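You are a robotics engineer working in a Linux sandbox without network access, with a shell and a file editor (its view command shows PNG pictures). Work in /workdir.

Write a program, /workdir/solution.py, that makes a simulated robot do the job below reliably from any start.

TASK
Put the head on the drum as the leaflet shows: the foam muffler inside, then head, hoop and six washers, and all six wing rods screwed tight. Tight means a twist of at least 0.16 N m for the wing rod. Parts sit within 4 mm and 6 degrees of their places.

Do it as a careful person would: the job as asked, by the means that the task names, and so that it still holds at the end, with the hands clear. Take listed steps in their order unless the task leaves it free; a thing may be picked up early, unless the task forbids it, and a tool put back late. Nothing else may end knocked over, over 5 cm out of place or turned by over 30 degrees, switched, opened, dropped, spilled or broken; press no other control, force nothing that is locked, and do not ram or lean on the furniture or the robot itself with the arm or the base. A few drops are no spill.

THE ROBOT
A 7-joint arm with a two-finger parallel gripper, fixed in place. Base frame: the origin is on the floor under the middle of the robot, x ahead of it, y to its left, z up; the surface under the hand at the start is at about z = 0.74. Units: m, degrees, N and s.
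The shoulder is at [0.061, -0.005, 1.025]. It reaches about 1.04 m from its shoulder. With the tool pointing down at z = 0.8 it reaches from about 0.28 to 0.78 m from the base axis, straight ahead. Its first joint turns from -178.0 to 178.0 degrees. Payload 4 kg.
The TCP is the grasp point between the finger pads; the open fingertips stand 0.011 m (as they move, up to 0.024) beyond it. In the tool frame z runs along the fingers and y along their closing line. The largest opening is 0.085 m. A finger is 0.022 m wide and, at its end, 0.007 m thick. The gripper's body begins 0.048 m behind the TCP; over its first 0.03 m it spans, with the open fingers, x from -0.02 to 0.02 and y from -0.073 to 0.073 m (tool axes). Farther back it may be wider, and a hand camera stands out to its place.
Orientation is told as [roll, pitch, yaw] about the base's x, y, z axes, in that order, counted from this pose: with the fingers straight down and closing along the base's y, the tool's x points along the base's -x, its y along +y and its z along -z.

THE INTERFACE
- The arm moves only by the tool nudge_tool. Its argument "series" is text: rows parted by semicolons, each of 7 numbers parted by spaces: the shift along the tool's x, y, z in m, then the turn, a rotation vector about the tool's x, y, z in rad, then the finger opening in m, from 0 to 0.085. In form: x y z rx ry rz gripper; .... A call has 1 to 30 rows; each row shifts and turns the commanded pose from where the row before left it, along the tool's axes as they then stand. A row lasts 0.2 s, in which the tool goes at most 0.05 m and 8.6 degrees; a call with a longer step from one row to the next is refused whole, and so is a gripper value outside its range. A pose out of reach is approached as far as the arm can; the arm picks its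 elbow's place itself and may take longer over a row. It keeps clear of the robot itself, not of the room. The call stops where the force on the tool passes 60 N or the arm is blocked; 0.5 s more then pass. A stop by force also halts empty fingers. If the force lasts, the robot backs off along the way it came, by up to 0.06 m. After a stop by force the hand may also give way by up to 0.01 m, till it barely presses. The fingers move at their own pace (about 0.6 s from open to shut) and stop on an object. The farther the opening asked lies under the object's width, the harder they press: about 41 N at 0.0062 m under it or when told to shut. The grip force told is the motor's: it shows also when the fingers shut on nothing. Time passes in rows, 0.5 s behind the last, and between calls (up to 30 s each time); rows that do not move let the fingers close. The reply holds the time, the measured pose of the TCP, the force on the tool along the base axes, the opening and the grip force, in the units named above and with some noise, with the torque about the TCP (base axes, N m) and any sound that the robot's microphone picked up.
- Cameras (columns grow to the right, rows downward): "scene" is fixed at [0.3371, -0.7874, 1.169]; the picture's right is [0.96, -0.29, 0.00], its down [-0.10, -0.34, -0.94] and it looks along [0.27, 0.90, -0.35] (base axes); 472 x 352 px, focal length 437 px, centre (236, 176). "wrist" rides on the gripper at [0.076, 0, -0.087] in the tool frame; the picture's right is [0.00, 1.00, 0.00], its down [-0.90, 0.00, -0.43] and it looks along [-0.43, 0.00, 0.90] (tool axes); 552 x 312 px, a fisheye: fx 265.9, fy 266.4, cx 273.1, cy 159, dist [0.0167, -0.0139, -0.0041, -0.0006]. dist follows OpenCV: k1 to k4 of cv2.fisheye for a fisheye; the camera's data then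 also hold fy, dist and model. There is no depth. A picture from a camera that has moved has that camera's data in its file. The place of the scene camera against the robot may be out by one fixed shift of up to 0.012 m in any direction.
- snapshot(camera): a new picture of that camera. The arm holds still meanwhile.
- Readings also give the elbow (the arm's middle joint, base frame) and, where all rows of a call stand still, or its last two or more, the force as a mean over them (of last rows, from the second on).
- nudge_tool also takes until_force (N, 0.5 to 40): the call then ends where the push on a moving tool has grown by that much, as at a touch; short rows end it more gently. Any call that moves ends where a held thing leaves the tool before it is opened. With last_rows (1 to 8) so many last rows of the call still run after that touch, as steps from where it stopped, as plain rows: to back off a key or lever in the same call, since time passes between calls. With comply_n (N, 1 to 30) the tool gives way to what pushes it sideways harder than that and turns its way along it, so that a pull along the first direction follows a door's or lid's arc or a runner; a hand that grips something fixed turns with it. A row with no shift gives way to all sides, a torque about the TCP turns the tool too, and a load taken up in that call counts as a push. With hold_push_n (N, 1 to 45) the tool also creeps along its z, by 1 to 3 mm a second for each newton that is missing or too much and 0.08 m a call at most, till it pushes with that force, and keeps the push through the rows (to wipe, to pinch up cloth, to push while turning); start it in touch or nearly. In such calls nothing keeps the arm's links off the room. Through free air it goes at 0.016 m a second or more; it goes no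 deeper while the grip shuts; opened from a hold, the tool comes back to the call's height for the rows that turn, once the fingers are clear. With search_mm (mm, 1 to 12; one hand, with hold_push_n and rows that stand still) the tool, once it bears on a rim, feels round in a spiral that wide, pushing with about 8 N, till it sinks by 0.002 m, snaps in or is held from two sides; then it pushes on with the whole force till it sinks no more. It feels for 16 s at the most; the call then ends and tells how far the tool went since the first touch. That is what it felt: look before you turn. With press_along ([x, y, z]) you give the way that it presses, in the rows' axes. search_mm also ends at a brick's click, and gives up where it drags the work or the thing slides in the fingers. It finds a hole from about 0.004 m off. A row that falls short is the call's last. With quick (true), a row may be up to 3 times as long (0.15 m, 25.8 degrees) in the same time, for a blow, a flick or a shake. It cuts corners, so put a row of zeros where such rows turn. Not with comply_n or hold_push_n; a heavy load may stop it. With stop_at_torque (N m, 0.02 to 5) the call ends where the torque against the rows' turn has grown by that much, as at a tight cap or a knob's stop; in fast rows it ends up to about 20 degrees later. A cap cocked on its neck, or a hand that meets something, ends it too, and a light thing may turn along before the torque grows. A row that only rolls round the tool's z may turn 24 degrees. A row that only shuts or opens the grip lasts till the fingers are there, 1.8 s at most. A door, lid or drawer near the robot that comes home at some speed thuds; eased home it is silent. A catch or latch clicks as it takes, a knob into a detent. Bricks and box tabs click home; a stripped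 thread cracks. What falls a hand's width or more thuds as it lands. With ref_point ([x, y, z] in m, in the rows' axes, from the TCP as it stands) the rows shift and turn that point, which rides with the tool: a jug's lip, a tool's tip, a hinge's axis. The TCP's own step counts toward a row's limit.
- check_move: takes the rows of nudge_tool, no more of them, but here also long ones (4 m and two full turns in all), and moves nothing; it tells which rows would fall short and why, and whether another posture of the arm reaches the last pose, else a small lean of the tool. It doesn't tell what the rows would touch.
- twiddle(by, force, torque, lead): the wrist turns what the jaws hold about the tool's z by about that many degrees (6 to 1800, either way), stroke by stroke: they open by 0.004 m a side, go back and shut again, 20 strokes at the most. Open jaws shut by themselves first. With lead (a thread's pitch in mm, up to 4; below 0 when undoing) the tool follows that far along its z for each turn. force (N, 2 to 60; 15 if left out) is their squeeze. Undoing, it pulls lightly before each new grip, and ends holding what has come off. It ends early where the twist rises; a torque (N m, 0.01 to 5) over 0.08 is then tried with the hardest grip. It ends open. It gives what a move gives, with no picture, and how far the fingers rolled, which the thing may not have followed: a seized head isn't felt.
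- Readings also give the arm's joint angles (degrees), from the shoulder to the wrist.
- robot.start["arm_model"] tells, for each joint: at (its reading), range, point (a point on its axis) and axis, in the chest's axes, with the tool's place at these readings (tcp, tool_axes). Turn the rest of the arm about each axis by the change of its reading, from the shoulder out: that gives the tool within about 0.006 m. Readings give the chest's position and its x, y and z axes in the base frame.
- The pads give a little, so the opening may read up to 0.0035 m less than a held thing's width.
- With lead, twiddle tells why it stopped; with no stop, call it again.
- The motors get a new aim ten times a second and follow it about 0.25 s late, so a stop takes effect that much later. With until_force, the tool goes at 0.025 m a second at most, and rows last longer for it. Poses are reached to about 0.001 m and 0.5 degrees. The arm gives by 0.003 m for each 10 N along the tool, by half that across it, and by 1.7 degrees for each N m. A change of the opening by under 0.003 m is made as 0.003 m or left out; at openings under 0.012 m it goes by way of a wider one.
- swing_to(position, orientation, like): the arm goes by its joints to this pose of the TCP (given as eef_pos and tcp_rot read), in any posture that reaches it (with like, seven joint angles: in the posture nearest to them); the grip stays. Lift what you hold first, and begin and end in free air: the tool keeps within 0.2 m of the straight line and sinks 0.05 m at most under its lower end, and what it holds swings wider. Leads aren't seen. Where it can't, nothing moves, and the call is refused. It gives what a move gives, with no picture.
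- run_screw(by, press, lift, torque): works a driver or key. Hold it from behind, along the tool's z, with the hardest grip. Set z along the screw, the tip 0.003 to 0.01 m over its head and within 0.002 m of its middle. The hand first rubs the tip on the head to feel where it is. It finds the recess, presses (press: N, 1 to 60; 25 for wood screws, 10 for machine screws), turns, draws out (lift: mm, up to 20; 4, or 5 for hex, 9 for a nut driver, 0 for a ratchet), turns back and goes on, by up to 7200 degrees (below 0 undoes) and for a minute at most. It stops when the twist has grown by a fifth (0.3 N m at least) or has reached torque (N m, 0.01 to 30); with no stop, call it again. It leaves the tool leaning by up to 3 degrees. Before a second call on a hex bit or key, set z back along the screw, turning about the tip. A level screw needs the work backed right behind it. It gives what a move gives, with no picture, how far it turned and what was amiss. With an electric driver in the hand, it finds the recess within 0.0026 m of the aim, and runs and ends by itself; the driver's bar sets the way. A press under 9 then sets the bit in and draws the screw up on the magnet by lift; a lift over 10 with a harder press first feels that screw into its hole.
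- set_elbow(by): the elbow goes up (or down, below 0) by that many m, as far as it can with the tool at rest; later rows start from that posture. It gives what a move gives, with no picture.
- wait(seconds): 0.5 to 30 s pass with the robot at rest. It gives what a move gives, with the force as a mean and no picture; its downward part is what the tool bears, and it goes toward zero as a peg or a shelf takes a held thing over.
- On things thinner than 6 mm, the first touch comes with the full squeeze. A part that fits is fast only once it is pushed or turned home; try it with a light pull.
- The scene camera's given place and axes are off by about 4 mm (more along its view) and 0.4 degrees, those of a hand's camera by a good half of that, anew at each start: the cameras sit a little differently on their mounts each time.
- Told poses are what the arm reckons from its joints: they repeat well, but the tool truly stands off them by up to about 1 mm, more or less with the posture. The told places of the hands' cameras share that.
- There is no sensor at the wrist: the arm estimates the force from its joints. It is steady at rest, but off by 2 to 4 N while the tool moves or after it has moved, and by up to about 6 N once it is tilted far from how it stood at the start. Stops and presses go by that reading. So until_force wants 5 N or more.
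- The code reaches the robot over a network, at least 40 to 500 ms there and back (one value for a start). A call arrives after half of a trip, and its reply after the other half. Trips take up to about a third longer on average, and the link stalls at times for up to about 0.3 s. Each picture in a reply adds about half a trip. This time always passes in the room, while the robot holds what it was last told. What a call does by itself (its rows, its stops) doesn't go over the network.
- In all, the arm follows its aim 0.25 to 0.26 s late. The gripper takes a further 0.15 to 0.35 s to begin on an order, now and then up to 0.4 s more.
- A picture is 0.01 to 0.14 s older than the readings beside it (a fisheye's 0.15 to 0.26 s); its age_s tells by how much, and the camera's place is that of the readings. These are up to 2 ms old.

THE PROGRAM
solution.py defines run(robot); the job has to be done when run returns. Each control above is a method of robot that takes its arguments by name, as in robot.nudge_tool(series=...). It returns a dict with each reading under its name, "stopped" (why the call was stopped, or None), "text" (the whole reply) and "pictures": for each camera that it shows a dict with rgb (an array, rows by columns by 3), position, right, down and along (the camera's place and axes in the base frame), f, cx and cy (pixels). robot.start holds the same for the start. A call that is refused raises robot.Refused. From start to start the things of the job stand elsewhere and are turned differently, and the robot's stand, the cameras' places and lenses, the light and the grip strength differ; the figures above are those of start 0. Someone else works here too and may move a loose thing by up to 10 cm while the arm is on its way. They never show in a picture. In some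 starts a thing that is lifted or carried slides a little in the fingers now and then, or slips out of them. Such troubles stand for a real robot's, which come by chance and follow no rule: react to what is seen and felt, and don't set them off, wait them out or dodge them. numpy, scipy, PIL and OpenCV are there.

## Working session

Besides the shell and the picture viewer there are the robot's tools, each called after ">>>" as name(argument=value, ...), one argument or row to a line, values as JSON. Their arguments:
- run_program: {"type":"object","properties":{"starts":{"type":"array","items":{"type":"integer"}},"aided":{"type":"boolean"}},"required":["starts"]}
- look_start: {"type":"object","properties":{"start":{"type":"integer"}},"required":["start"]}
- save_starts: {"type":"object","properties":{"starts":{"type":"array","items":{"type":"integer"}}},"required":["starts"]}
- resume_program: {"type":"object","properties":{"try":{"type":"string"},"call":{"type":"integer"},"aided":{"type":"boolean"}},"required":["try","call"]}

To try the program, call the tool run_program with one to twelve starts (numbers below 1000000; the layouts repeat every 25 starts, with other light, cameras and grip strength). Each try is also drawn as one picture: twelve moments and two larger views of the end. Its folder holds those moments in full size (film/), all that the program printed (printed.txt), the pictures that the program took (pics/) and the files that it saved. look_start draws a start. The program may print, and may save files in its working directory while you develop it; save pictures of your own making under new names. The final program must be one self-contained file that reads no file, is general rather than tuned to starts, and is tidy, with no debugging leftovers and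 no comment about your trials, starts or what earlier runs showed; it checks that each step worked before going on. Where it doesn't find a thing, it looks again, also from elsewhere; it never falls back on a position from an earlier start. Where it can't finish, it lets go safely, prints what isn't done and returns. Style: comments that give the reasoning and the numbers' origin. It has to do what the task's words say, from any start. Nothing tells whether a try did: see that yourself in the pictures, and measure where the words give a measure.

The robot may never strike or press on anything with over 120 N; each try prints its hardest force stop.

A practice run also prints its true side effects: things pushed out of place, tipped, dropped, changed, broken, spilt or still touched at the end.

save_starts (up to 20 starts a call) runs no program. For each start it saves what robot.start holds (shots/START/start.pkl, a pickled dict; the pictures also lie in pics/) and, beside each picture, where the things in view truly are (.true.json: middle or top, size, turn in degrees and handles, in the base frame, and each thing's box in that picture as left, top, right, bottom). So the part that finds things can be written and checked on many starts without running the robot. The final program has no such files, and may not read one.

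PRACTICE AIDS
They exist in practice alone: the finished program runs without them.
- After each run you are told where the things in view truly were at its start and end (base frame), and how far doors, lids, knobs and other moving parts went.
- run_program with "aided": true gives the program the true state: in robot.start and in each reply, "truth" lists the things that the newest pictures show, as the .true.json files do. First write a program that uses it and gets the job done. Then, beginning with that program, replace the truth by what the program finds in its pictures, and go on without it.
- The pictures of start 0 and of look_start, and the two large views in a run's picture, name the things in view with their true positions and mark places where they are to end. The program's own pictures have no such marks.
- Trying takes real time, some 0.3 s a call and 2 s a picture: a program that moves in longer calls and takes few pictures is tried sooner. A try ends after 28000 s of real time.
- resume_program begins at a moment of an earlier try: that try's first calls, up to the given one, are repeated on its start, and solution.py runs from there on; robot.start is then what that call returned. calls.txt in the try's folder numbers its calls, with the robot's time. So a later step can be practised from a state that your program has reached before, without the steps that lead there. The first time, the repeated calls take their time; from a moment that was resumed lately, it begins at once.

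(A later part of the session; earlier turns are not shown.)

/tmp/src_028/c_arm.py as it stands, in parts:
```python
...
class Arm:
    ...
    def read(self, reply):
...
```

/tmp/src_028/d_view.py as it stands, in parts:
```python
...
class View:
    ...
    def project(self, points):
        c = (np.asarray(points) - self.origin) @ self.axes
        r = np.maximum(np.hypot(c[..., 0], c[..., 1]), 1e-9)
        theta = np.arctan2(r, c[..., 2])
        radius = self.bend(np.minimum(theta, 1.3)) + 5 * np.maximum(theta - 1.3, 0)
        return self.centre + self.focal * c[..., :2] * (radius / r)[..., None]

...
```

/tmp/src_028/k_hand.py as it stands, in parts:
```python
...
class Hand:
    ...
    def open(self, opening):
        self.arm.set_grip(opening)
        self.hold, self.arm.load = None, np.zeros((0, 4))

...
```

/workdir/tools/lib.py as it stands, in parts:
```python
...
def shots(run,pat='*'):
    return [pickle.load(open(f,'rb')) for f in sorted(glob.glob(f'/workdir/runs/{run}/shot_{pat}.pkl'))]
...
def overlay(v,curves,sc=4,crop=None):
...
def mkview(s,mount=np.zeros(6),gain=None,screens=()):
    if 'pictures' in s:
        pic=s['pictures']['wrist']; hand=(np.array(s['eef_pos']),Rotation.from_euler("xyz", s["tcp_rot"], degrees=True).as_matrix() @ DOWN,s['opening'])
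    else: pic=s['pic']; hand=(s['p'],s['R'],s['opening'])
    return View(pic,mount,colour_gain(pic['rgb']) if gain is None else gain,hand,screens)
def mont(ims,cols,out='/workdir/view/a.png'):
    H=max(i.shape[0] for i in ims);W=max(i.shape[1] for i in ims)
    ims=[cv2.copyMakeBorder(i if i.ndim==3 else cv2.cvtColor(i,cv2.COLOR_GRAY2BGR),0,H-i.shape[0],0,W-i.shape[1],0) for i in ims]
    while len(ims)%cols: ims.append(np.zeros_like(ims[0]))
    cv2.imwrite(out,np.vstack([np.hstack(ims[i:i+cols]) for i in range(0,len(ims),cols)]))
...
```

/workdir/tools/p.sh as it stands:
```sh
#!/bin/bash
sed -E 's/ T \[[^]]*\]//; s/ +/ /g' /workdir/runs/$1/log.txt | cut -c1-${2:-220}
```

```bash
cd /workdir && tools/p.sh 028_start175 210 | grep -v "rows\|REJ" | sed -n '/starting rod 4/,$p' | awk 'NR<75'
```

```text
===== starting rod 4 t 939.5 cpu 74
 washer tilt 1.7 share 0.93
 ear 3 shot 101 washer-ear [-1. -1.1] 1.00 true ear-model [ 0.6 -0.6] ('true washer', array([ 0.3, -0.2, -1.5]), 0)
next rod shot 102 t 948.8 cpu 75
 rod [-142 170 789] hole 0 tilt 0 m 133 s 0.94 err [-0.4 0.2 -0.5] tilt 0 yaw 0
PLAN w 0.007 lean 0 theta 0 cam 0.0 way [0. 0. 1.] inner [0. 0. 0.019] hole 3 heading 0 cpu 80
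 down floor 0.0175 off [-0.0001 0.0001 -0.0004] | p [0.5655 0.2353 0.8336] err [-0.1 0.1 -0.4] F [-0.3 1. 2.7] op 0.0151 0.0 q [ 15 47 -18 79 16 57 132] t 966.8 
 shut | p [0.5656 0.2353 0.8338] err [-0. 0.1 -0.2] F [-0.1 0.8 2.9] op 0.0073 23.8 q [ 15 47 -18 79 16 57 132] t 968.1 
 lifted | p [0.5654 0.2354 0.8893] err [-0.2 0.2 0.3] F [0.8 0.5 1.4] op 0.0067 24.5 q [ 15 43 -19 75 15 64 133] t 969.9 
 probe [ 0. -0. 0.] short -0.0002 | p [0.4999 0.0487 0.8928] err [ 0.2 -0.5 -0.2] F [0.4 0.7 3.4] op 0.0067 23.5 q [ -1 28 -10 100 6 52 114] t 977.3 
 drag [2.3 2.4 0. ]
 rod down [ 1.7 3.1 -7.5] | p [0.5014 0.0523 0.8855] err [0. 0. 0.] F [1.2 0.7 3.2] op 0.0073 23.8 q [ -1 29 -10 100 6 51 113] t 980.9 STOP stopped in row 8: the force on the tool changed by as much as was aske
 turns 2.08 off [-0.3 -0.7 0. ] | p [0.5017 0.0509 0.8834] err [-0.3 -0.7 0. ] F [ 1.6 -3.2 1. ] op 0.0067 23.8 q [ 36 34 44 102 -28 56 -66] t 1030.9 
 pull rise 0.0 force 6.0
===== starting rod 1 t 1045.2 cpu 81
 washer tilt 2.0 share 0.89
 ear 0 shot 103 washer-ear [0.7 0.3] 1.00 true ear-model [0.8 0.2] ('true washer', array([ 0. , -0.1, -1.5]), 0)
next rod shot 104 t 1058.0 cpu 81
 rod [-143 217 789] hole 1 tilt 0 m 137 s 0.89 err [-0.8 0.2 -0.5] tilt 0 yaw 0
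PLAN w 0.007 lean 0 theta 0 cam 0.0 way [0. 0. 1.] inner [0. 0. 0.019] hole 0 heading 0 cpu 86
 down floor 0.0175 off [-0.0001 0.0001 -0.0006] | p [0.5651 0.2823 0.8334] err [-0.1 0.1 -0.6] F [0.5 0.5 3.8] op 0.0151 0.2 q [ 24 48 -10 73 9 59 145] t 1076.0 
 shut | p [0.5651 0.2823 0.8336] err [-0.1 0.1 -0.4] F [0.5 0.6 3.8] op 0.0067 23.3 q [ 24 48 -10 73 9 59 145] t 1077.3 
 lifted | p [0.5653 0.2818 0.8888] err [ 0.1 -0.4 -0.2] F [1.4 0.4 1.6] op 0.0067 24.1 q [ 23 45 -11 70 9 66 145] t 1079.1 
 probe [ 0. -0. 0.] short -0.0004 | p [0.7429 0.0652 0.8926] err [-0.1 0.1 -0.4] F [0.6 0.6 1.8] op 0.0067 23.8 q [ 6 62 2 32 -2 86 105] t 1087.8 
 drag [ 0.7 -1.2 0. ]
 rod down [ 1. -1.4 -4.6] | p [0.744 0.0637 0.8884] err [0. 0. 0.] F [1.1 0.4 2.8] op 0.0067 24.1 q [ 6 62 2 32 -2 86 106] t 1090.7 STOP stopped in row 6: the force on the tool changed by as much as was aske 
 no wing | p [0.744 0.0638 0.8854] err [ 0.3 -0.1 -0.1] F [0.3 1.3 2.8] op 0.0 19.6 q [ 16 65 46 33 -41 91 -63] t 1098.2 
MISHAP the fingers missed a wing t 1101.3
 wing share 0.40 merit 0.63 inside 0.00
 wing 0 shot 105 None ('true', array([7.3, 9.1]), 0.838, 48) ('shell', [0.622, 0.059, 0.791], -87.0)
 wing share 0.39 merit 0.48 inside 0.00
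 wing 0 shot 106 None ('true', array([7.3, 9.1]), 0.838, 48) ('shell', [0.622, 0.059, 0.791], -87.0)
 round 0.80 0.78 [0.6225 0.0573 0.8278] tilt 1.3
 located hoop shot 108 [-0.0854 -0.0081 0.828 ] true-model [-0.5 0.7 0. ] tilt 0/0.0 yaw 0.6 | free 0.78 [ 0.1 0.1 -0.4] tilt 1.5
 wing share 0.43 merit 0.65 inside 0.00
 wing 0 shot 109 None ('true', array([ 6.3, 11.6]), 0.838, 48) ('shell', [0.622, 0.059, 0.791], -87.0)
 washer tilt 2.3 share 0.63
 ear 0 shot 110 washer-ear [4.6 8.1] 0.00 true ear-model [-5.1 -6.1] ('true washer', array([1.1, 0.5, 3.5]), 47)
 washer tilt 2.8 share 0.59
 ear 0 shot 111 washer-ear [5.1 8.1] 0.00 true ear-model [-5.6 -6.1] ('true washer', array([0.6, 0.6, 3.5]), 47)
 round 0.83 0.80 [0.6226 0.0576 0.8278] tilt 1.1
 located hoop shot 113 [-0.0854 -0.0078 0.828 ] true-model [-0.5 0.4 0. ] tilt 0/0.0 yaw 0.7 | free 0.79 [ 0.1 0.1 -0.2] tilt 1.2
 washer tilt 8.6 share 0.57
 ear 0 shot 114 washer-ear [4.7 7.9] 0.00 true ear-model [-5.3 -6.1] ('true washer', array([0.9, 0.6, 3.5]), 47)
 stray [ 0.688 -0.0436 0.8341] [-0.04 0.02 -1. ] share 0.75 gap -0.0030 2
 stray [0.679 0.1648 0.8345] [-0.27 0.24 -0.93] share 0.73 gap -0.0026 3
 stray [0.7499 0.0715 0.8383] [-0.25 0.55 -0.79] share 0.60 gap 0.0023 3
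 stray [ 0.6829 -0.0466 0.8218] [ 0.15 0.03 -0.99] share 0.82 gap -0.0023 1
 stray [ 0.6732 -0.0516 0.8049] [-0.85 -0.51 -0.15] share 0.68 gap 0.0008 1
 stray [ 0.6697 -0.0515 0.788 ] [ 0.29 -0.47 -0.83] share 0.50 gap 0.0014 1
 stray [0.6663 0.1674 0.813 ] [-0.52 -0.02 -0.85] share 0.87 gap -0.0007 1
 stray [0.66 0.1687 0.7997] [-0.29 0.52 -0.8 ] share 0.73 gap 0.0028 1
 stray [0.6528 0.1675 0.7843] [-0.84 0.54 -0.05] share 0.67 gap 0.0041 1
 stray [ 0.663 -0.0506 0.7722] [-0.53 -0.84 0.14] share 0.41 gap 0.0051 1
 stray [0.6418 0.1698 0.7648] [-0.87 -0.48 -0.1 ] share 0.78 gap 0.0026 1
 stray [0.6793 0.1545 0.849 ] [ 0.26 0.46 -0.85] share 0.36 gap 0.0014 3
 stray [0.68 0.1793 0.8152] [-0.56 -0.03 -0.83] share 0.38 gap -0.0012 3
 stray [ 0.6863 -0.0292 0.851 ] [-0.48 -0.88 0. ] share 0.40 gap -0.0007 2
 stray [0.6592 0.1718 0.7894] [-0.86 0.5 -0.01] share 0.58 gap 0.0089 1
 stray [ 0.653 -0.0496 0.76 ] [-1. -0. 0.03] share 0.59 gap -0.0020 1
 stray [0.754 0.0712 0.8292] [-0.58 -0.79 -0.2 ] share 0.44 gap -0.0054 3
 stray [0.6352 0.178 0.7586] [ 1. -0.01 -0.04] share 0.46 gap -0.0035 1
 stray shot 117 [0.042 0.0061 0.8383] tilt 37 ('true', array([-0.5, -1.4, -1.1]), 47)
PLAN washer True 0.016 lean 9 [0.4378 0.1652 0.748 ]
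 down floor 0.0746 off [ 0.0012 -0.0002 0.0172] | p [0.755 0.0618 0.8727] err [0. 0. 0.] F [0.5 0.3 4.4] op 0.0251 0.2 q [ -5 65 -23 33 11 82 115] t 1179.9 STOP stopped in row 4: the force on the tool changed b
MISHAP the fingers missed a thing t 1182.4
 washer tilt 14.5 share 0.36
 ear 0 shot 118 washer-ear [ 5.6 10.2] 0.00 true ear-model [-5.3 -6.2] ('true washer', array([1. , 0.4, 2.5]), 46)
 washer tilt 10.2 share 0.54
 ear 0 shot 119 washer-ear [ 6.3 10.6] 0.00 true ear-model [-6. -6.6] ('true washer', array([ 0.3, -0. , 2.5]), 46)
 round 0.82 0.82 [0.623 0.0576 0.8282] tilt 0.9
 located hoop shot 121 [-0.0849 -0.0079 0.828 ] true-model [0. 0.5 0. ] tilt 0/0.0 yaw 0.6 | free 0.83 [0. 0.1 0.1] tilt 0.9
 washer tilt 9.1 share 0.58
 ear 0 shot 122 washer-ear [5.5 8. ] 0.00 true ear-model [-5.5 -6.2] ('true washer', array([0.8, 0.3, 2.5]), 46)
```

```bash
cd /workdir && for d in runs/02[3-8]_start*; do if grep -q "rod down" $d/log.txt; then echo -n "$(basename $d): "; grep "rod down\|MISHAP.*wing\|searched" $d/log.txt | sed -E 's/ +/ /g; s/.*rod down \[ ?([-0-9.]+) ([-0-9.]+) ([-0-9.]+) ?\].*/(\1 \2 \3)/; s/MISHAP.*/MISS/; s/.*searched.*/SEARCH/' | tr '\n' ' '; echo; fi; done; tools/p.sh 028_start175 200 | grep "lugs shot\|located hoop\|located shell" | head -9
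```

```text
023_start105: MISS MISS MISS (-1.1 -0.5 -0.5) (-0.2 -0.5 -0.6) (-0.3 0.7 -0.2) (0. -0.6 -0.2) (-0.7 -0.1 -0.6) 
023_start121: MISS (0.4 0.2 4.2) 
024_start125: (2.7 1.5 -7.6) (1.6 -0.3 -6.6) (0.9 0.3 -7.4) (0.5 -0.5 -7.2) (0.6 1. -7.7) (1. 0.4 -6.8) 
024_start130: (-2.5 2.4 -7.3) (-0.8 0.8 -7.2) (-0.5 0.5 -7.5) (-0.6 0.7 0.4) (-1. 0.8 -4.9) (-0.7 0.8 -7.5) 
024_start131: (-1.6 -1.1 -7.5) (-2. -0.7 -0.5) (-0.6 -1.1 -7.3) (-0.3 -0.4 -7.7) (-0.8 0. -7.) (-0.1 0.1 -7.3) 
024_start140: (-0.6 -0.7 -7.3) (-0.9 -0.4 -7.) (-0.5 -0.5 -7.6) (-0.8 -0.6 -7.9) (-0.4 -0.2 -6.9) (-0.7 0.4 -7.6) 
024_start146: (1.2 -1.8 -8.) (-0.3 -0.4 -7.2) (0.3 -1.1 -6.9) (0.2 -0.8 -7.) (-0.5 -0.9 -7.1) (-0.5 -0.8 -7.7) MISS MISS MISS MISS 
024_start149: (1.9 -0.3 -6.9) (1.3 2.3 -6.8) (0.8 -0. -7.) (0.6 0.2 -7.1) (0.7 0.8 -6.9) (0.2 0.8 -7.4) MISS MISS MISS MISS 
028_start175: (1.7 3.1 -7.5) (1. -1.4 -4.6) MISS 
028_start176: (0.9 -1. -7.1) (1. -4.1 -7.8) (0.1 -0.4 -7.1) (0.7 -0.5 -7.) (0.3 -0.5 -7.) (-1.8 0.1 -7.8) 
028_start177: (0.9 2.1 -7.5) (1.8 -2.6 -7.7) (-0.4 -0.1 -7.) (0.6 -0.6 -7.7) (0.1 0.5 -7.8) 
028_start179: (2.1 1.7 -7.3) (1.2 2.8 -5.8) (-0.2 0.8 -7.2) (0.3 0.9 -7.8) (0.3 -0.7 -7.3) (-0.1 0.3 -7.6) 
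028_start180: (2.4 1.4 -8.4) (0.8 2.7 -7.) (0.3 0.2 -7.4) (0.4 0.9 -7.3) (0. 0.7 -7.) (0.4 1. -6.2) 
028_start181: (-3.3 -2.1 -7.8) (1.3 3.2 -7.1) (-0.3 0.8 -7.) (0.3 0.5 -7.6) (-0.5 -0.5 -8.1) (-1.2 -0. -7.2) 
028_start182: (3. -0.6 -7.2) (1.9 -0.7 -7.5) (0.3 1. -6.9) (1. -0.6 -8.3) (0.6 0.4 -7.8) (1.4 0.8 -7.7) 
028_start184: (1.7 1.6 -7.2) (1.2 2.1 -7.6) (0.7 0.1 -7.5) (0.5 -0.4 -7.4) (0.4 1.2 -7.7) (0.9 3.4 -6.9) 
028_start185: (0.1 0.4 -4.4) (-1.2 0.5 -7.4) (-0.5 0.5 -6.8) (-0.7 -0.3 -7.2) (0.2 0.1 -7.8) (-0.3 -0.4 -6.9) 
028_start186: (1.3 2.7 -7.1) (-0.4 0.6 -2.1) (0.7 -0.2 -6.9) (0. -0.4 -8.) (0.4 0.3 -6.8) (0.3 0.3 -7.5) 
028_start188: (2.4 -0.1 -7.4) (-1. 3.7 -8.) (-0.7 1.6 -7.4) (-0.1 0.2 -7.9) (0.6 0.6 -7.4) (0.3 0.5 -6.5) 
028_start189: (-0.4 -1. -7.9) (-0.9 1.6 -8.2) (-0.8 0.2 -7.6) (-0.9 0.5 -7.7) (-0.4 0.4 -7.7) (-0.3 0. -4.1) 
 located shell shot 17 [ 0.0348 -0.0002 0.812 ] true-model [ 0.3 -0.3 0. ] tilt 0/0.0 yaw 0.1 | free 0.79 [ 0. -0. -0.1] tilt 0.2
 located shell shot 22 [ 0.0349 -0.0002 0.812 ] true-model [ 0.2 -0.3 0. ] tilt 0/0.0 yaw 0.1 | free 0.79 [ 0.1 -0. -0.1] tilt 0.2
 located shell shot 31 [ 0.0349 -0.0002 0.812 ] true-model [ 0.2 -0.3 0. ] tilt 0/0.0 yaw 0.1 | free 0.77 [ 0.1 -0. -0.4] tilt 0.1
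 located shell shot 73 [ 0.0348 -0.0004 0.812 ] true-model [ 0.3 -0.1 0. ] tilt 0/0.0 yaw 0.1 | free 0.78 [ 0. -0.1 -0.2] tilt 0.1
 located shell shot 75 [-0.0844 -0.0071 0.8114] true-model [ 0.6 -0.3 0.6] tilt 0/0.3 yaw 0.2 | free 0.82 [0. 0. 0.] tilt 0.3
 lugs shot 77 1.00 0.89 near [-0.8 -0.7 0. ] far [-0.5 -0.3 0. ] dist 242.3 ('true-model', array([1.1, 0.2]), 0.1)
 located hoop shot 79 [ 0.025 -0.2952 0.768 ] true-model [-0.1 -0.2 0. ] tilt 0/0.0 yaw 0.1 | free 0.90 [ 0.1 -0.1 0.9] tilt 0.1
 located hoop shot 82 [-0.0864 -0.0078 0.828 ] true-model [ 0.5 -0.5 0. ] tilt 0/0.0 yaw 0.6 | free 0.84 [ 0.1 -0.1 0.8] tilt 0.1
 located hoop shot 108 [-0.0854 -0.0081 0.828 ] true-model [-0.5 0.7 0. ] tilt 0/0.0 yaw 0.6 | free 0.78 [ 0.1 0.1 -0.4] tilt 1.5
```

```bash
cd /workdir && tools/p.sh 028_start186 190 | grep -v "rows\|REJ\|washer tilt" | sed -n '/starting rod 4/,/tightening/p' | grep -B5 -A3 "MISHAP" | head -50
```

```text
 stray [0.6674 0.0116 0.8541] [1. 0.02 0.04] share 0.34 gap 0.0022 3
 stray [ 0.5141 -0.068 0.8571] [ 0.6 -0.03 -0.8 ] share 0.39 gap 0.0054 2
 stray [0.5723 0.0392 0.8219] [-0.06 1. 0.01] share 0.44 gap -0.0018 3
 stray shot 108 [-0.1357 0.1139 0.8356] tilt 2 ('true', array([-0.4, 1.1, -0.1]), 0)
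 down floor 0.0456 off [0.0003 0.0001 0.0092] | p [0.5728 0.028 0.8673] err [0. 0. 0.] F [-1.2 -0.8 -0.7] op 0.03 0.0 q [ 10 38 12 88 -8 56 -53] t 1220.7 STOP stopped in row 3: the force on 
MISHAP the fingers missed a thing t 1223.2
 ear 2 shot 109 washer-ear [ 7.9 -1.8] 1.00 true ear-model [-7.5 2.2] ('true washer', array([-0.4, 0.5, 1.5]), 0)
 ear 2 shot 110 washer-ear [ 8.6 -2.9] 1.00 true ear-model [-8.1 3.3] ('true washer', array([-1.1, 1.6, 1.5]), 0)
 round 0.87 0.88 [ 0.6179 -0.0783 0.8283] tilt 0.4
--
 stray [0.6665 0.0237 0.847 ] [-0.48 -0.87 -0.13] share 0.37 gap -0.0002 3
 stray [0.5726 0.0396 0.8204] [-0.43 0.9 -0.03] share 0.42 gap -0.0021 3
 stray [ 0.5113 -0.0678 0.8569] [-0.86 -0.49 0.12] share 0.43 gap 0.0046 2
 stray shot 116 [-0.1355 0.1137 0.8353] tilt 2 ('true', array([-0.7, 1.3, 0.2]), 0)
 down floor 0.0454 off [0.0004 0.0001 0.0096] | p [0.573 0.0278 0.8673] err [0. 0. 0.] F [-1. -2.1 -0.1] op 0.0296 0.0 q [ 6 38 4 88 -3 55 -57] t 1286.5 STOP stopped in row 3: the force on t
MISHAP the fingers missed a thing t 1289.0
 ear 2 shot 117 washer-ear [ 8.4 -2. ] 1.00 true ear-model [-7.7 2.6] ('true washer', array([-0.7, 0.8, 1.5]), 0)
 ear 2 shot 118 washer-ear [ 8.3 -2.6] 1.00 true ear-model [-7.7 3.2] ('true washer', array([-0.6, 1.5, 1.5]), 0)
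 round 0.85 0.87 [ 0.6178 -0.0783 0.8285] tilt 0.4
--
 stray [0.6215 0.0294 0.7588] [-1. -0.06 -0.01] share 0.44 gap -0.0032 2
 stray [ 0.499 -0.0909 0.7836] [-0.22 0.49 -0.84] share 0.48 gap 0.0035 1
 stray [ 0.513 -0.0681 0.8567] [-1. -0.06 -0.07] share 0.41 gap 0.0051 2
 stray shot 124 [-0.1354 0.1138 0.835 ] tilt 2 ('true', array([-0.8, 1.2, 0.5]), 0)
 down floor 0.0451 off [0.0001 0. 0.0098] | p [0.5729 0.0278 0.8673] err [0. 0. 0.] F [-1.7 -0.8 -0.5] op 0.0304 0.7 q [ 12 38 14 88 -11 55 -52] t 1353.9 STOP stopped in row 3: the force on 
MISHAP the fingers missed a thing t 1356.4
 ear 2 shot 125 washer-ear [ 8. -1.8] 1.00 true ear-model [-7.3 2.4] ('true washer', array([0.7, 0.6, 1.5]), 0)
 ear 2 shot 126 washer-ear [ 8.5 -2.7] 1.00 true ear-model [-7.8 3.3] ('true washer', array([0.2, 1.5, 1.5]), 0)
 round 0.83 0.85 [ 0.6178 -0.0783 0.8284] tilt 0.5
--
 stray [0.5731 0.0384 0.8204] [ 0.07 -0.99 -0.1 ] share 0.43 gap -0.0021 3
 stray [0.6219 0.0284 0.7591] [-0.58 -0.05 -0.82] share 0.43 gap -0.0030 2
 stray [ 0.513 -0.0681 0.8567] [-1. -0.04 -0.02] share 0.41 gap 0.0050 2
 stray shot 132 [-0.1354 0.1138 0.8355] tilt 2 ('true', array([0.3, 1.1, 0. ]), 0)
 down floor 0.0456 off [-0.0002 0.0002 0.0095] | p [0.5725 0.028 0.8674] err [0. 0. 0.] F [-1.3 -0.7 -0.5] op 0.0296 0.2 q [ 10 38 11 88 -8 55 -53] t 1420.2 STOP stopped in row 4: the force 
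MISHAP the fingers missed a thing t 1422.7
 ear 2 shot 133 washer-ear [ 8.5 -1.9] 1.00 true ear-model [-7.6 2.6] ('true washer', array([0.4, 0.8, 1.5]), 0)
 ear 2 shot 134 washer-ear [ 9.4 -2.3] 1.00 true ear-model [-8.5 3. ] ('true washer', array([-0.4, 1.3, 1.5]), 0)
 round 0.85 0.86 [ 0.6178 -0.0782 0.8285] tilt 0.8
--
 stray [0.5727 0.0391 0.8216] [-0.12 0.99 -0.01] share 0.44 gap -0.0021 3
 stray [0.6212 0.028 0.7597] [ 0.05 -1. 0.02] share 0.52 gap -0.0030 2
 stray [ 0.5088 -0.0656 0.8581] [-0.91 -0.4 0.1 ] share 0.39 gap 0.0059 2
 stray shot 140 [-0.1356 0.1138 0.8358] tilt 2 ('true', array([ 0.4, 1.1, -0.3]), 0)
 down floor 0.0458 off [0.0004 0. 0.009 ] | p [0.573 0.0279 0.8672] err [0. 0. 0.] F [-1.7 -0.9 -1.5] op 0.0304 0.1 q [ 7 38 7 88 -5 55 -56] t 1490.8 STOP stopped in row 3: the force on the 
MISHAP the fingers missed a thing t 1493.3
 ear 2 shot 141 washer-ear [ 8.3 -2.4] 1.00 true ear-model [-7.6 2.8] ('true washer', array([0.4, 1.1, 1.5]), 0)
 ear 2 shot 142 washer-ear [ 8.5 -2.7] 1.00 true ear-model [-7.9 3.1] ('true washer', array([0.2, 1.3, 1.5]), 0)
 round 0.84 0.86 [ 0.6179 -0.0783 0.8284] tilt 0.5
```

```bash
cd /workdir && tools/p.sh 028_start186 190 | grep -v "rows\|REJ\|washer tilt\| stray \[" | sed -n '/== washer 3/,/== washer 4/p;/starting rod 4/,/starting rod 6/p' | awk 'NR<36 || NR>72'; cat > /tmp/v.py <<'E'
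exec(open('/workdir/tools/lib.py').read())
ims=[]
c=np.array([.573,.028,.833])
for n in range(80,146):
    s=shots('028_start186','%03d'%n)[0]
    w=[t for t in s['truth'] if 'washer' in t['name'] and np.linalg.norm(np.array(t['centre'])-c)<.02]
    if w and n<106: print(n,s['t'],w[0]['centre'],w[0]['tilt'])
for n in (87,101,105,106,107,108):
    s=shots('028_start186','%03d'%n)[0]; v=mkview(s,s['mount'],s['gain'])
    u=v.project(c); ims.append(overlay(v,[],5,(u[0],u[1],110,80)))
mont(ims,3)
E
python3 /tmp/v.py
```

```text
===== washer 3 t 783.8 cpu 62
 ear 2 shot 85 bare 0.63 true ear-model [-0. -0.3] False
 washer shot 86 true-model [-0.2 0.7 0. ] tilt 0/0.0 yaw 0.0
 down floor 0.0025 off [-0.0004 -0.0006 -0. ] | p [ 0.5658 -0.3563 0.7969] err [-0.4 -0.6 -0. ] F [-1.4 0. -2.6] op 0.0296 0.0 q [-32 56 7 65 -6 60 7] t 801.7 
 shut | p [ 0.5659 -0.3563 0.7971] err [-0.3 -0.6 0.2] F [-1.5 0.2 -2.7] op 0.016 18.7 q [-32 55 7 65 -6 60 7] t 802.9 
 lifted | p [ 0.5661 -0.356 0.8468] err [-0.1 -0.3 -0.1] F [-1.5 -1. -1.2] op 0.016 18.7 q [-32 52 7 62 -6 66 7] t 804.8 
 probe [0. 0. 0.] short 0.0005 | p [0.5671 0.031 0.8549] err [ 0.1 -0. 0.5] F [-1.4 -0.3 1.4] op 0.016 19.2 q [ 12 38 14 90 -11 53 -59] t 812.5 
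 ear 2 shot 87 washer-ear [0.7 0.3] 1.00 true ear-model [0.8 0.2] ('true washer', array([-0.2, 0.4, -1.5]), 0)
===== washer 4 t 818.9 cpu 62
===== starting rod 4 t 934.5 cpu 65
 ear 3 shot 97 washer-ear [-0.3 -3. ] 1.00 true ear-model [0. 0.7] ('true washer', array([-0.1, 1.4, -1.5]), 0)
next rod shot 98 t 943.9 cpu 65
 rod [-142 171 789] hole 0 tilt 0 m 116 s 1.00 err [-0. -1. -0.5] tilt 0 yaw -0
PLAN w 0.007 lean 0 theta 0 cam 0.0 way [0. 0. 1.] inner [0. 0. 0.019] hole 3 heading 0 cpu 71
 down floor 0.0175 off [-0.0003 -0.0001 0.0002] | p [0.5657 0.0849 0.8342] err [-0.3 -0.1 0.2] F [-2.3 -0.2 -1.6] op 0.0147 0.2 q [ -2 42 -18 89 16 51 128] t 962.6 
 shut | p [0.5668 0.0846 0.8342] err [ 0.8 -0.4 0.2] F [-2.1 -1.1 -1.1] op 0.0071 38.7 q [ -2 42 -18 89 16 51 128] t 963.9 
 lifted | p [0.567 0.0848 0.8895] err [ 1. -0.2 0.5] F [ 0.4 -0.8 -2. ] op 0.0071 38.0 q [ -3 38 -20 86 14 59 129] t 965.7 
 probe [ 0. -0. 0.] short -0.0005 | p [ 0.4986 -0.0735 0.8925] err [ 0.5 -0.1 -0.5] F [-0.7 0.5 0. ] op 0.0071 38.6 q [-17 29 -11 100 6 52 115] t 972.8 
 drag [0.5 2.5 0. ]
 rod down [ 1.3 2.7 -7.1] | p [ 0.4994 -0.0707 0.8859] err [0. 0. 0.] F [-0.9 -1.2 -0.4] op 0.0071 38.6 q [-17 29 -11 100 7 51 115] t 975.9 STOP stopped in row 6: the force on the tool chang
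 turns 2.08 off [-0.2 2.1 0.1] | p [ 0.4984 -0.0688 0.8835] err [-0.2 2.1 0.1] F [-1.5 2.8 -0.6] op 0.0067 38.5 q [ -27 31 -26 100 16 52 -104] t 1027.0 
 pull rise 0.0 force 4.4
===== starting rod 1 t 1042.1 cpu 72
 ear 0 shot 99 washer-ear [-0.3 -1.2] 1.00 true ear-model [0.1 0.6] ('true washer', array([ 0.4, 1.1, -1.5]), 0)
next rod shot 100 t 1054.4 cpu 72
 rod [-142 217 789] hole 1 tilt 0 m 131 s 1.00 err [-0.2 -1.1 -0.5] tilt 0 yaw -0
PLAN w 0.007 lean 0 theta 0 cam 0.0 way [0. 0. 1.] inner [0. 0. 0.019] hole 0 heading 0 cpu 77
 down floor 0.0175 off [ 0. -0.0003 0.0001] | p [0.5658 0.1306 0.8341] err [ 0. -0.3 0.1] F [-2.9 -1.7 -1. ] op 0.0147 0.2 q [ 2 44 -21 87 18 53 151] t 1074.5 
 shut | p [0.5657 0.1308 0.8341] err [-0.1 -0.1 0.1] F [-2.7 -1. -1.4] op 0.0067 38.3 q [ 2 44 -21 87 18 53 151] t 1075.7 
 lifted | p [0.5661 0.1308 0.8889] err [ 0.3 -0.1 -0.1] F [-1.4 -0.6 -1.9] op 0.0067 38.6 q [ 1 40 -23 83 17 61 152] t 1077.7 
 probe [-0. -0. 0.] short 0.0024 | p [ 0.7397 -0.087 0.8954] err [0.1 0.1 2.4] F [-2.5 -0.2 2.9] op 0.0067 39.1 q [-8 62 -1 32 1 87 90] t 1087.4 
 drag [0.6 2.4 0. ]
 rod down [-0.4 0.6 -2.1] | p [ 0.7392 -0.0865 0.8909] err [0. 0. 0.] F [-2.2 -2.3 -3.1] op 0.0067 38.3 q [-8 62 -1 31 1 87 90] t 1089.9 STOP stopped in row 3: the force on the tool changed 
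 turns 2.00 off [-0.9 -2.8 1. ] | p [ 0.7393 -0.0875 0.8845] err [-0.9 -2.8 1. ] F [-2.1 -3.3 -1.7] op 0.0071 38.8 q [ 3 65 44 34 -39 90 -78] t 1143.2 
 pull rise 0.0 force 5.3
 ear 2 shot 137 washer-ear [ 8. -2.] 1.00 true ear-model [-7.4 2.5] ('true washer', array([0.7, 0.7, 1.5]), 0)
 stray shot 140 [-0.1356 0.1138 0.8358] tilt 2 ('true', array([ 0.4, 1.1, -0.3]), 0)
 down floor 0.0458 off [0.0004 0. 0.009 ] | p [0.573 0.0279 0.8672] err [0. 0. 0.] F [-1.7 -0.9 -1.5] op 0.0304 0.1 q [ 7 38 7 88 -5 55 -56] t 1490.8 STOP stopped in row 3: the force on the 
MISHAP the fingers missed a thing t 1493.3
 ear 2 shot 141 washer-ear [ 8.3 -2.4] 1.00 true ear-model [-7.6 2.8] ('true washer', array([0.4, 1.1, 1.5]), 0)
 ear 2 shot 142 washer-ear [ 8.5 -2.7] 1.00 true ear-model [-7.9 3.1] ('true washer', array([0.2, 1.3, 1.5]), 0)
 round 0.84 0.86 [ 0.6179 -0.0783 0.8284] tilt 0.5
 located hoop shot 144 [-0.0901 0.0078 0.828 ] true-model [0.1 0.3 0. ] tilt 0/0.0 yaw -0.3 | free 0.87 [-0. -0. 0.4] tilt 0.5
 ear 2 shot 145 washer-ear [ 8.1 -1.6] 1.00 true ear-model [-7.4 2.1] ('true washer', array([0.7, 0.4, 1.5]), 0)
 stray shot 148 [-0.1355 0.114 0.8353] tilt 3 ('true', array([0.4, 0.9, 0.2]), 0)
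PLAN washer True 0.016 lean 3 [0.4381 0.0142 0.748 ]
 down floor 0.0411 off [-0.0002 0.0003 -0.0003] | p [0.5699 0.0334 0.8536] err [-0.2 0.3 -0.3] F [-0.7 -0.5 -1. ] op 0.0248 0.0 q [ -7 39 -15 90 10 51 97] t 1566.6 
 shut | p [0.5697 0.0335 0.8536] err [-0.4 0.4 -0.3] F [-0.2 -0.5 -1.6] op 0.0151 38.7 q [ -7 38 -15 91 10 50 97] t 1567.7 
 lifted | p [0.5703 0.0331 0.9239] err [0.2 0. 0. ] F [-0.6 -1.8 -2.9] op 0.0151 38.6 q [ -8 34 -17 85 9 61 98] t 1569.7 
 stray shot 151 [-0.2695 0.1 0.7479] tilt 1 ('true', array([ 0.4, 0.9, -0.4]), 0)
 down floor 0.0059 off [-0.0003 0.0007 -0.0004] | p [0.4383 0.0148 0.77 ] err [-0.3 0.7 -0.4] F [-0.8 -1.1 -1.7] op 0.03 0.1 q [ 7 36 8 120 -11 25 46] t 1604.6 
 shut | p [0.4393 0.0145 0.7699] err [ 0.7 0.4 -0.5] F [-0.6 -0.2 -2.2] op 0.0155 18.5 q [ 7 36 8 120 -11 25 46] t 1605.9 
 lifted | p [0.4387 0.0142 0.8205] err [0.1 0.1 0.1] F [ 0.4 -1. -2.1] op 0.0155 18.5 q [ 10 29 12 118 -10 34 46] t 1607.8 
 probe [0. 0. 0.] short 0.0008 | p [0.5641 0.0308 0.8552] err [0. 0. 0.] F [-0.4 -0.7 -1.5] op 0.0155 17.6 q [ 12 38 14 91 -10 53 -58] t 1618.9 STOP stopped in row 5: the force on the tool c
 ear 2 shot 152 washer-ear [-0.2 0.3] 1.00 true ear-model [0.9 0.3] ('true washer', array([-0. , 0.5, -1.5]), 0)
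next rod shot 153 t 1631.8 cpu 127
 rod [-142 264 789] hole 2 tilt 0 m 132 s 0.86 err [-0.2 -1.1 -0.5] tilt 0 yaw -0
PLAN w 0.007 lean 0 theta 0 cam 0.0 way [0. 0. 1.] inner [0. 0. 0.019] hole 2 heading 0 cpu 133
 down floor 0.0175 off [ 0.0001 -0.0002 -0.0007] | p [0.5659 0.1777 0.8333] err [ 0.1 -0.2 -0.7] F [-1.3 -2. -1.1] op 0.0147 0.0 q [ 30 43 18 85 -16 54 -127] t 1649.8 
 shut | p [0.5659 0.1777 0.8343] err [ 0.1 -0.2 0.3] F [-0.3 -2.3 -1.9] op 0.0067 38.6 q [ 30 43 18 85 -15 54 -127] t 1651.1 
 lifted | p [0.5656 0.1777 0.8892] err [-0.2 -0.2 0.2] F [-0.7 -0.8 -3.3] op 0.0067 38.7 q [ 31 39 20 82 -14 62 -128] t 1653.0 
 probe [ 0. 0. -0.] short 0.0001 | p [0.5645 0.0305 0.8931] err [ 0.5 -0. 0.1] F [-0.6 -0.4 -0.8] op 0.0067 37.9 q [ 15 35 19 88 -13 59 -110] t 1659.8 
 rod down [ 0.7 -0.2 -6.9] | p [0.5647 0.0303 0.8861] err [0. 0. 0.] F [-0.4 -1.6 -1.9] op 0.0067 38.4 q [ 15 36 19 89 -13 58 -109] t 1662.0 STOP stopped in row 8: the force on the tool chan
 turns 1.92 off [-0.4 1.5 0.7] | p [0.5636 0.032 0.8842] err [-0.4 1.5 0.7] F [ 0.7 2.2 -2. ] op 0.0067 38.2 q [ 12 35 13 89 -9 57 -83] t 1706.4 
 pull rise 0.0 force 8.4
===== starting rod 6 t 1721.3 cpu 133
87 818.9 [0.566, 0.031, 0.831] 0
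88 823.7 [0.566, 0.031, 0.831] 0
89 830.3 [0.566, 0.031, 0.831] 0
90 853.7 [0.566, 0.031, 0.831] 0
91 858.5 [0.566, 0.031, 0.831] 0
92 864.0 [0.566, 0.031, 0.831] 0
93 890.4 [0.565, 0.03, 0.831] 0
94 897.0 [0.565, 0.03, 0.831] 0
95 902.5 [0.565, 0.03, 0.831] 0
96 934.5 [0.565, 0.029, 0.831] 0
97 939.4 [0.565, 0.029, 0.831] 0
98 943.9 [0.565, 0.029, 0.831] 0
99 1049.7 [0.565, 0.03, 0.831] 0
100 1054.4 [0.565, 0.03, 0.831] 0
101 1165.4 [0.572, 0.029, 0.834] 0
102 1175.5 [0.572, 0.029, 0.834] 0
103 1181.6 [0.572, 0.029, 0.834] 0
104 1185.4 [0.572, 0.029, 0.834] 0
105 1190.7 [0.572, 0.029, 0.834] 0
```

View /workdir/view/a.png

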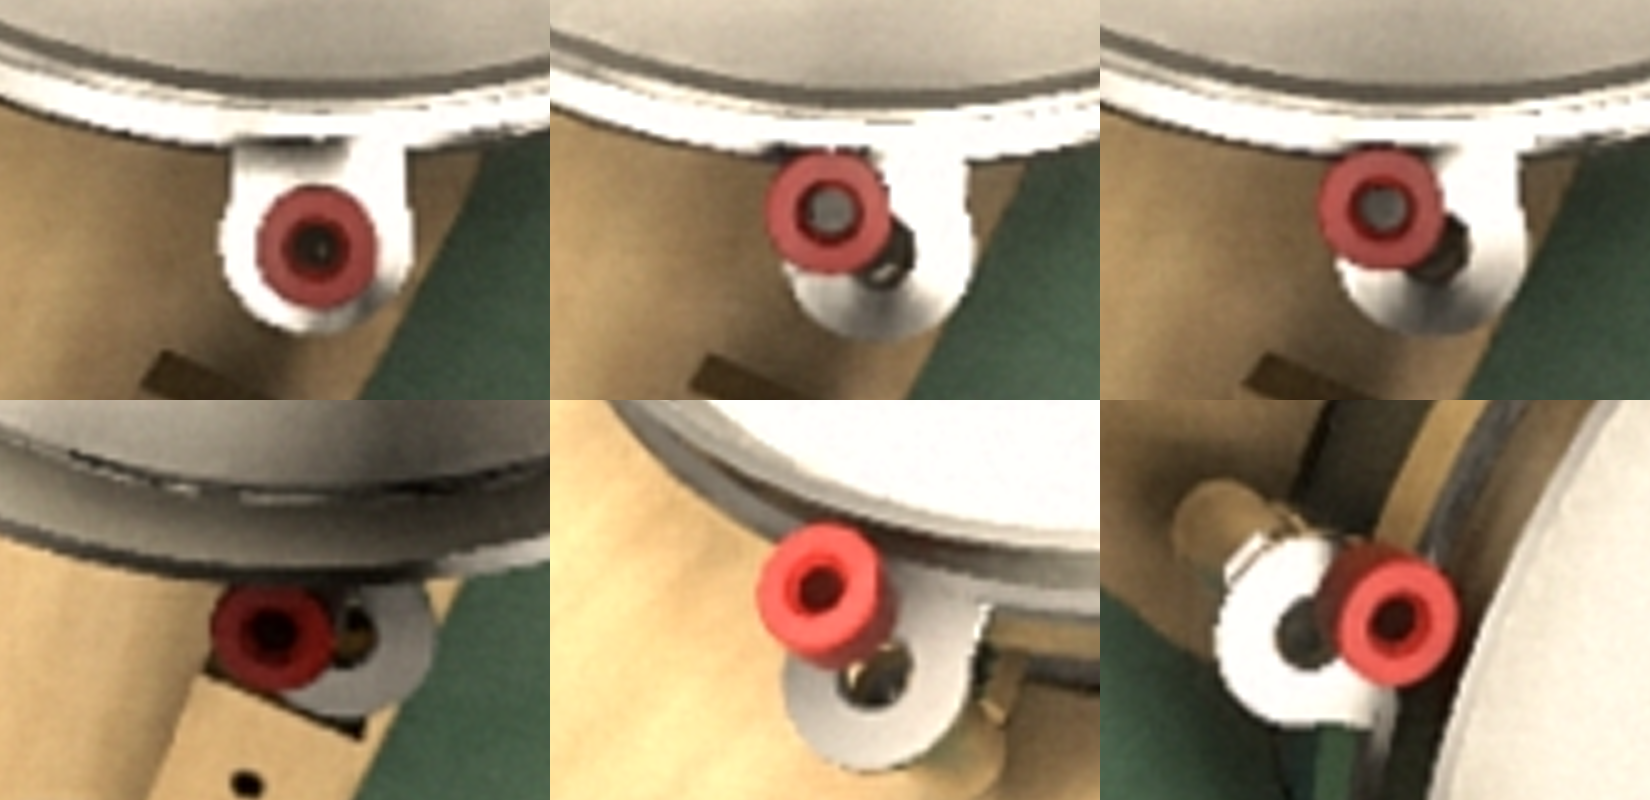

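```bash
cd /workdir && cat > /tmp/v.py <<'E'
exec(open('/workdir/tools/lib.py').read())
for st in (175,176,177,179,180,181,182,184,185,186,188,189):
    run='028_start%d'%st
    L=open(f'/workdir/runs/{run}/log.txt').read().split('\n')
    n0=[int(l.split()[2]) for l in L if 'lugs shot' in l][0]
    marks=[(float(l.split()[-3]),' '.join(l.split()[1:-4])) for l in L if l.startswith('=====')]
    last=None; out=[]
    for n in range(n0,n0+34):
        s=shots(run,'%03d'%n)
        if not s: break
        s=s[0]
        t=[t for t in s['truth'] if 'shell' in t['name']]
        if t:
            cur=(*t[0]['centre'][:2],t[0]['yaw'])
            if last is None: first=np.array(cur)
            elif cur!=last: out.append('%s:%s'%([m for tt,m in marks if tt<=s['t']][-1].replace('starting ','').replace('washer ','w'),((np.array(cur)-first)*[1000,1000,1]).round().astype(int)))
            last=cur
    print(st,' '.join(out))
E
python3 /tmp/v.py; sed -n '/def hoop_on/,/def drum_back/p' src/m_parts.py
```

```text
175 rod 1:[-2  1  0]
176 rod 1:[-1  0  0] rod 6:[-1  1  0]
177 rod 1:[-1  0  0] rod 6:[-2  0  1] rod 2:[-2  0  0]
179 
180 rod 1:[-1 -1  0] rod 2:[-2 -2 -1]
181 rod 6:[1 0 0]
182 rod 1:[-1  0  0] rod 6:[-1  0  1] rod 2:[-2  0  0]
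184 rod 6:[-1  0  1] rod 2:[-1 -1  0]
185 rod 3:[1 1 0] rod 6:[2 1 0]
186 rod 1:[-1  0  0] rod 3:[-1  0 -1]
188 rod 1:[-1  0  0] rod 3:[ 0  0 -1] rod 6:[ 0 -1  0] rod 2:[ 0 -1 -1]
189 rod 6:[ 1  1 -1] rod 2:[ 2  0 -1]
    def hoop_on(self):
        bench, guess = self.bench, self.bench.hoop[0]
        for _ in range(8):
            with self.hand.mending():
                p, R = bench.hoop = bench.locate(HOOP, guess)
                guess = p
                miss = np.linalg.norm((bench.ears() - bench.lugs())[:, :2], axis=1).max()
                LOG('hoop miss %.1f' % (miss * 1000))
                # The first two rods will draw its ears the last few millimetres over the lugs.
                if miss < 0.007 and abs(p[2] - EAR_TOP) < 0.003 and angle(R[:, 2], UP) < 1.2:
                    return
                self.move_hoop(p, R)
                guess = at(bench.shell[0], EAR_TOP)
            guess = self.hand.whereabouts(guess)
        raise Failed("the hoop is not on the head")

    def move_hoop(self, p, R):
        """Hooks the hoop's far side over the head's ring, draws it back and lowers the near side. A hoop that
        is on the head too far for a deep grip is not lifted, but slid round and pressed down."""
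        bench, arm, hand = self.bench, self.arm, self.hand
        bench.hoop = None
        solids, (centre, axes) = bench.solids(), bench.shell
        on_head = np.linalg.norm(self.off_centre(p)) < 0.1
        for hold in ranked(hoop_holds(p, R, FILM_TOP if on_head else TABLE), solids, arm, -0.001):
            lifted, poses = hold.width > 0.005, []
            for k in range(1 if on_head else 6):
                level = axes @ turn(UP, 60 * k)
                ahead = unit(at(centre - hold.tool_pose(centre, level)[0], 0))
                # With its droop of a degree, the near side's skirt is just over the ring, the far side's 8 mm down it.
                poses.append((0, at(centre, EAR_TOP + 0.01), turn(np.cross(UP, ahead), 1.3) @ level) if lifted else
                             (0, at(centre, EAR_TOP + 0.002), level))
            k = best_placing(hold, poses, solids, arm, -0.001)
            if k is not None:
                break
        else:
            raise Failed("the hoop can't be got at")
        p, R = hold.tool_pose(*poses[k][1:])
        ahead = unit(at(centre - p, 0))
        LOG('PLAN hoop', hold.width, on_head)
        if lifted:
            hand.take(hold, lift=0.05 if on_head else 0.12)
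            bench.go(p + 0.003 * ahead + UP * 0.04, R)
            hand.check()
            TRUE_HELD(bench, hold, 'hoop')
            arm.move(p + 0.003 * ahead + UP * 0.02, step=0.012)
            arm.refine()
            arm.follow([(p + 0.003 * ahead, R), (p - 0.0025 * ahead, R)], step=0.003)
        else:
            hand.grip(hold)
            arm.move(p, R, step=0.002, twist=1.5)
        arm.shift(-UP * 0.018, step=0.002, until_force=5)
        ST(arm, 'hoop down')
        arm.move(at(p, arm.p[2] + 0.0005), step=0.002)
        hand.let_go(0.02)

    def draw_drum(self):
        """Draws the drum toward the shoulder by a lug, till the tool can stand upright over every lug."""
        bench, arm = self.bench, self.arm
        for _ in range(6):
            with self.hand.mending():
                bench.locate_shell()
                centre = bench.shell[0]
                self.home = centre if self.home is None else self.home
                bench.head = at(centre, FILM_TOP), np.eye(3)
                inward = unit(at(arm.kin.points[1] - centre, 0))
                far = max(bench.lugs(), key=lambda lug: -lug @ inward)
                need = next(d for d in np.arange(0, 0.3, 0.005)
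                            if arm.reaches(at(far + d * inward, 0.925), tool(bearing(far) + 180)))
                LOG('draw need', need)
                if need == 0:
                    return
                outward = unit(max(bench.lugs(), key=lambda lug: lug @ inward) - centre)
                R = tool(bearing(-outward), 10, 180)
                p = at(centre + 0.123 * outward, 0.792) - R[:, 2] * tip_reach(0.016)
                self.hand.grip(Hold(p, R, 0.016, 0.036, -R[:, 2], p, R, np.zeros((0, 4))))
                self.hand.hold = None       # it is not to be lifted, whatever happens
                # The drum takes about 8 N to slide, lags 4 mm behind the tool, and turns a little.
                arm.shift(inward * (need + 0.015), step=0.01)
                ST(arm, 'drawn')
                arm.shift(-inward * 0.003)
                self.hand.let_go(0.03, -R[:, 2])
                bench.shell = centre + inward * need, bench.shell[1]
                bench.head = at(bench.shell[0], FILM_TOP), np.eye(3)
        raise Failed("the far lugs are out of reach")

    def drum_back(self):
```

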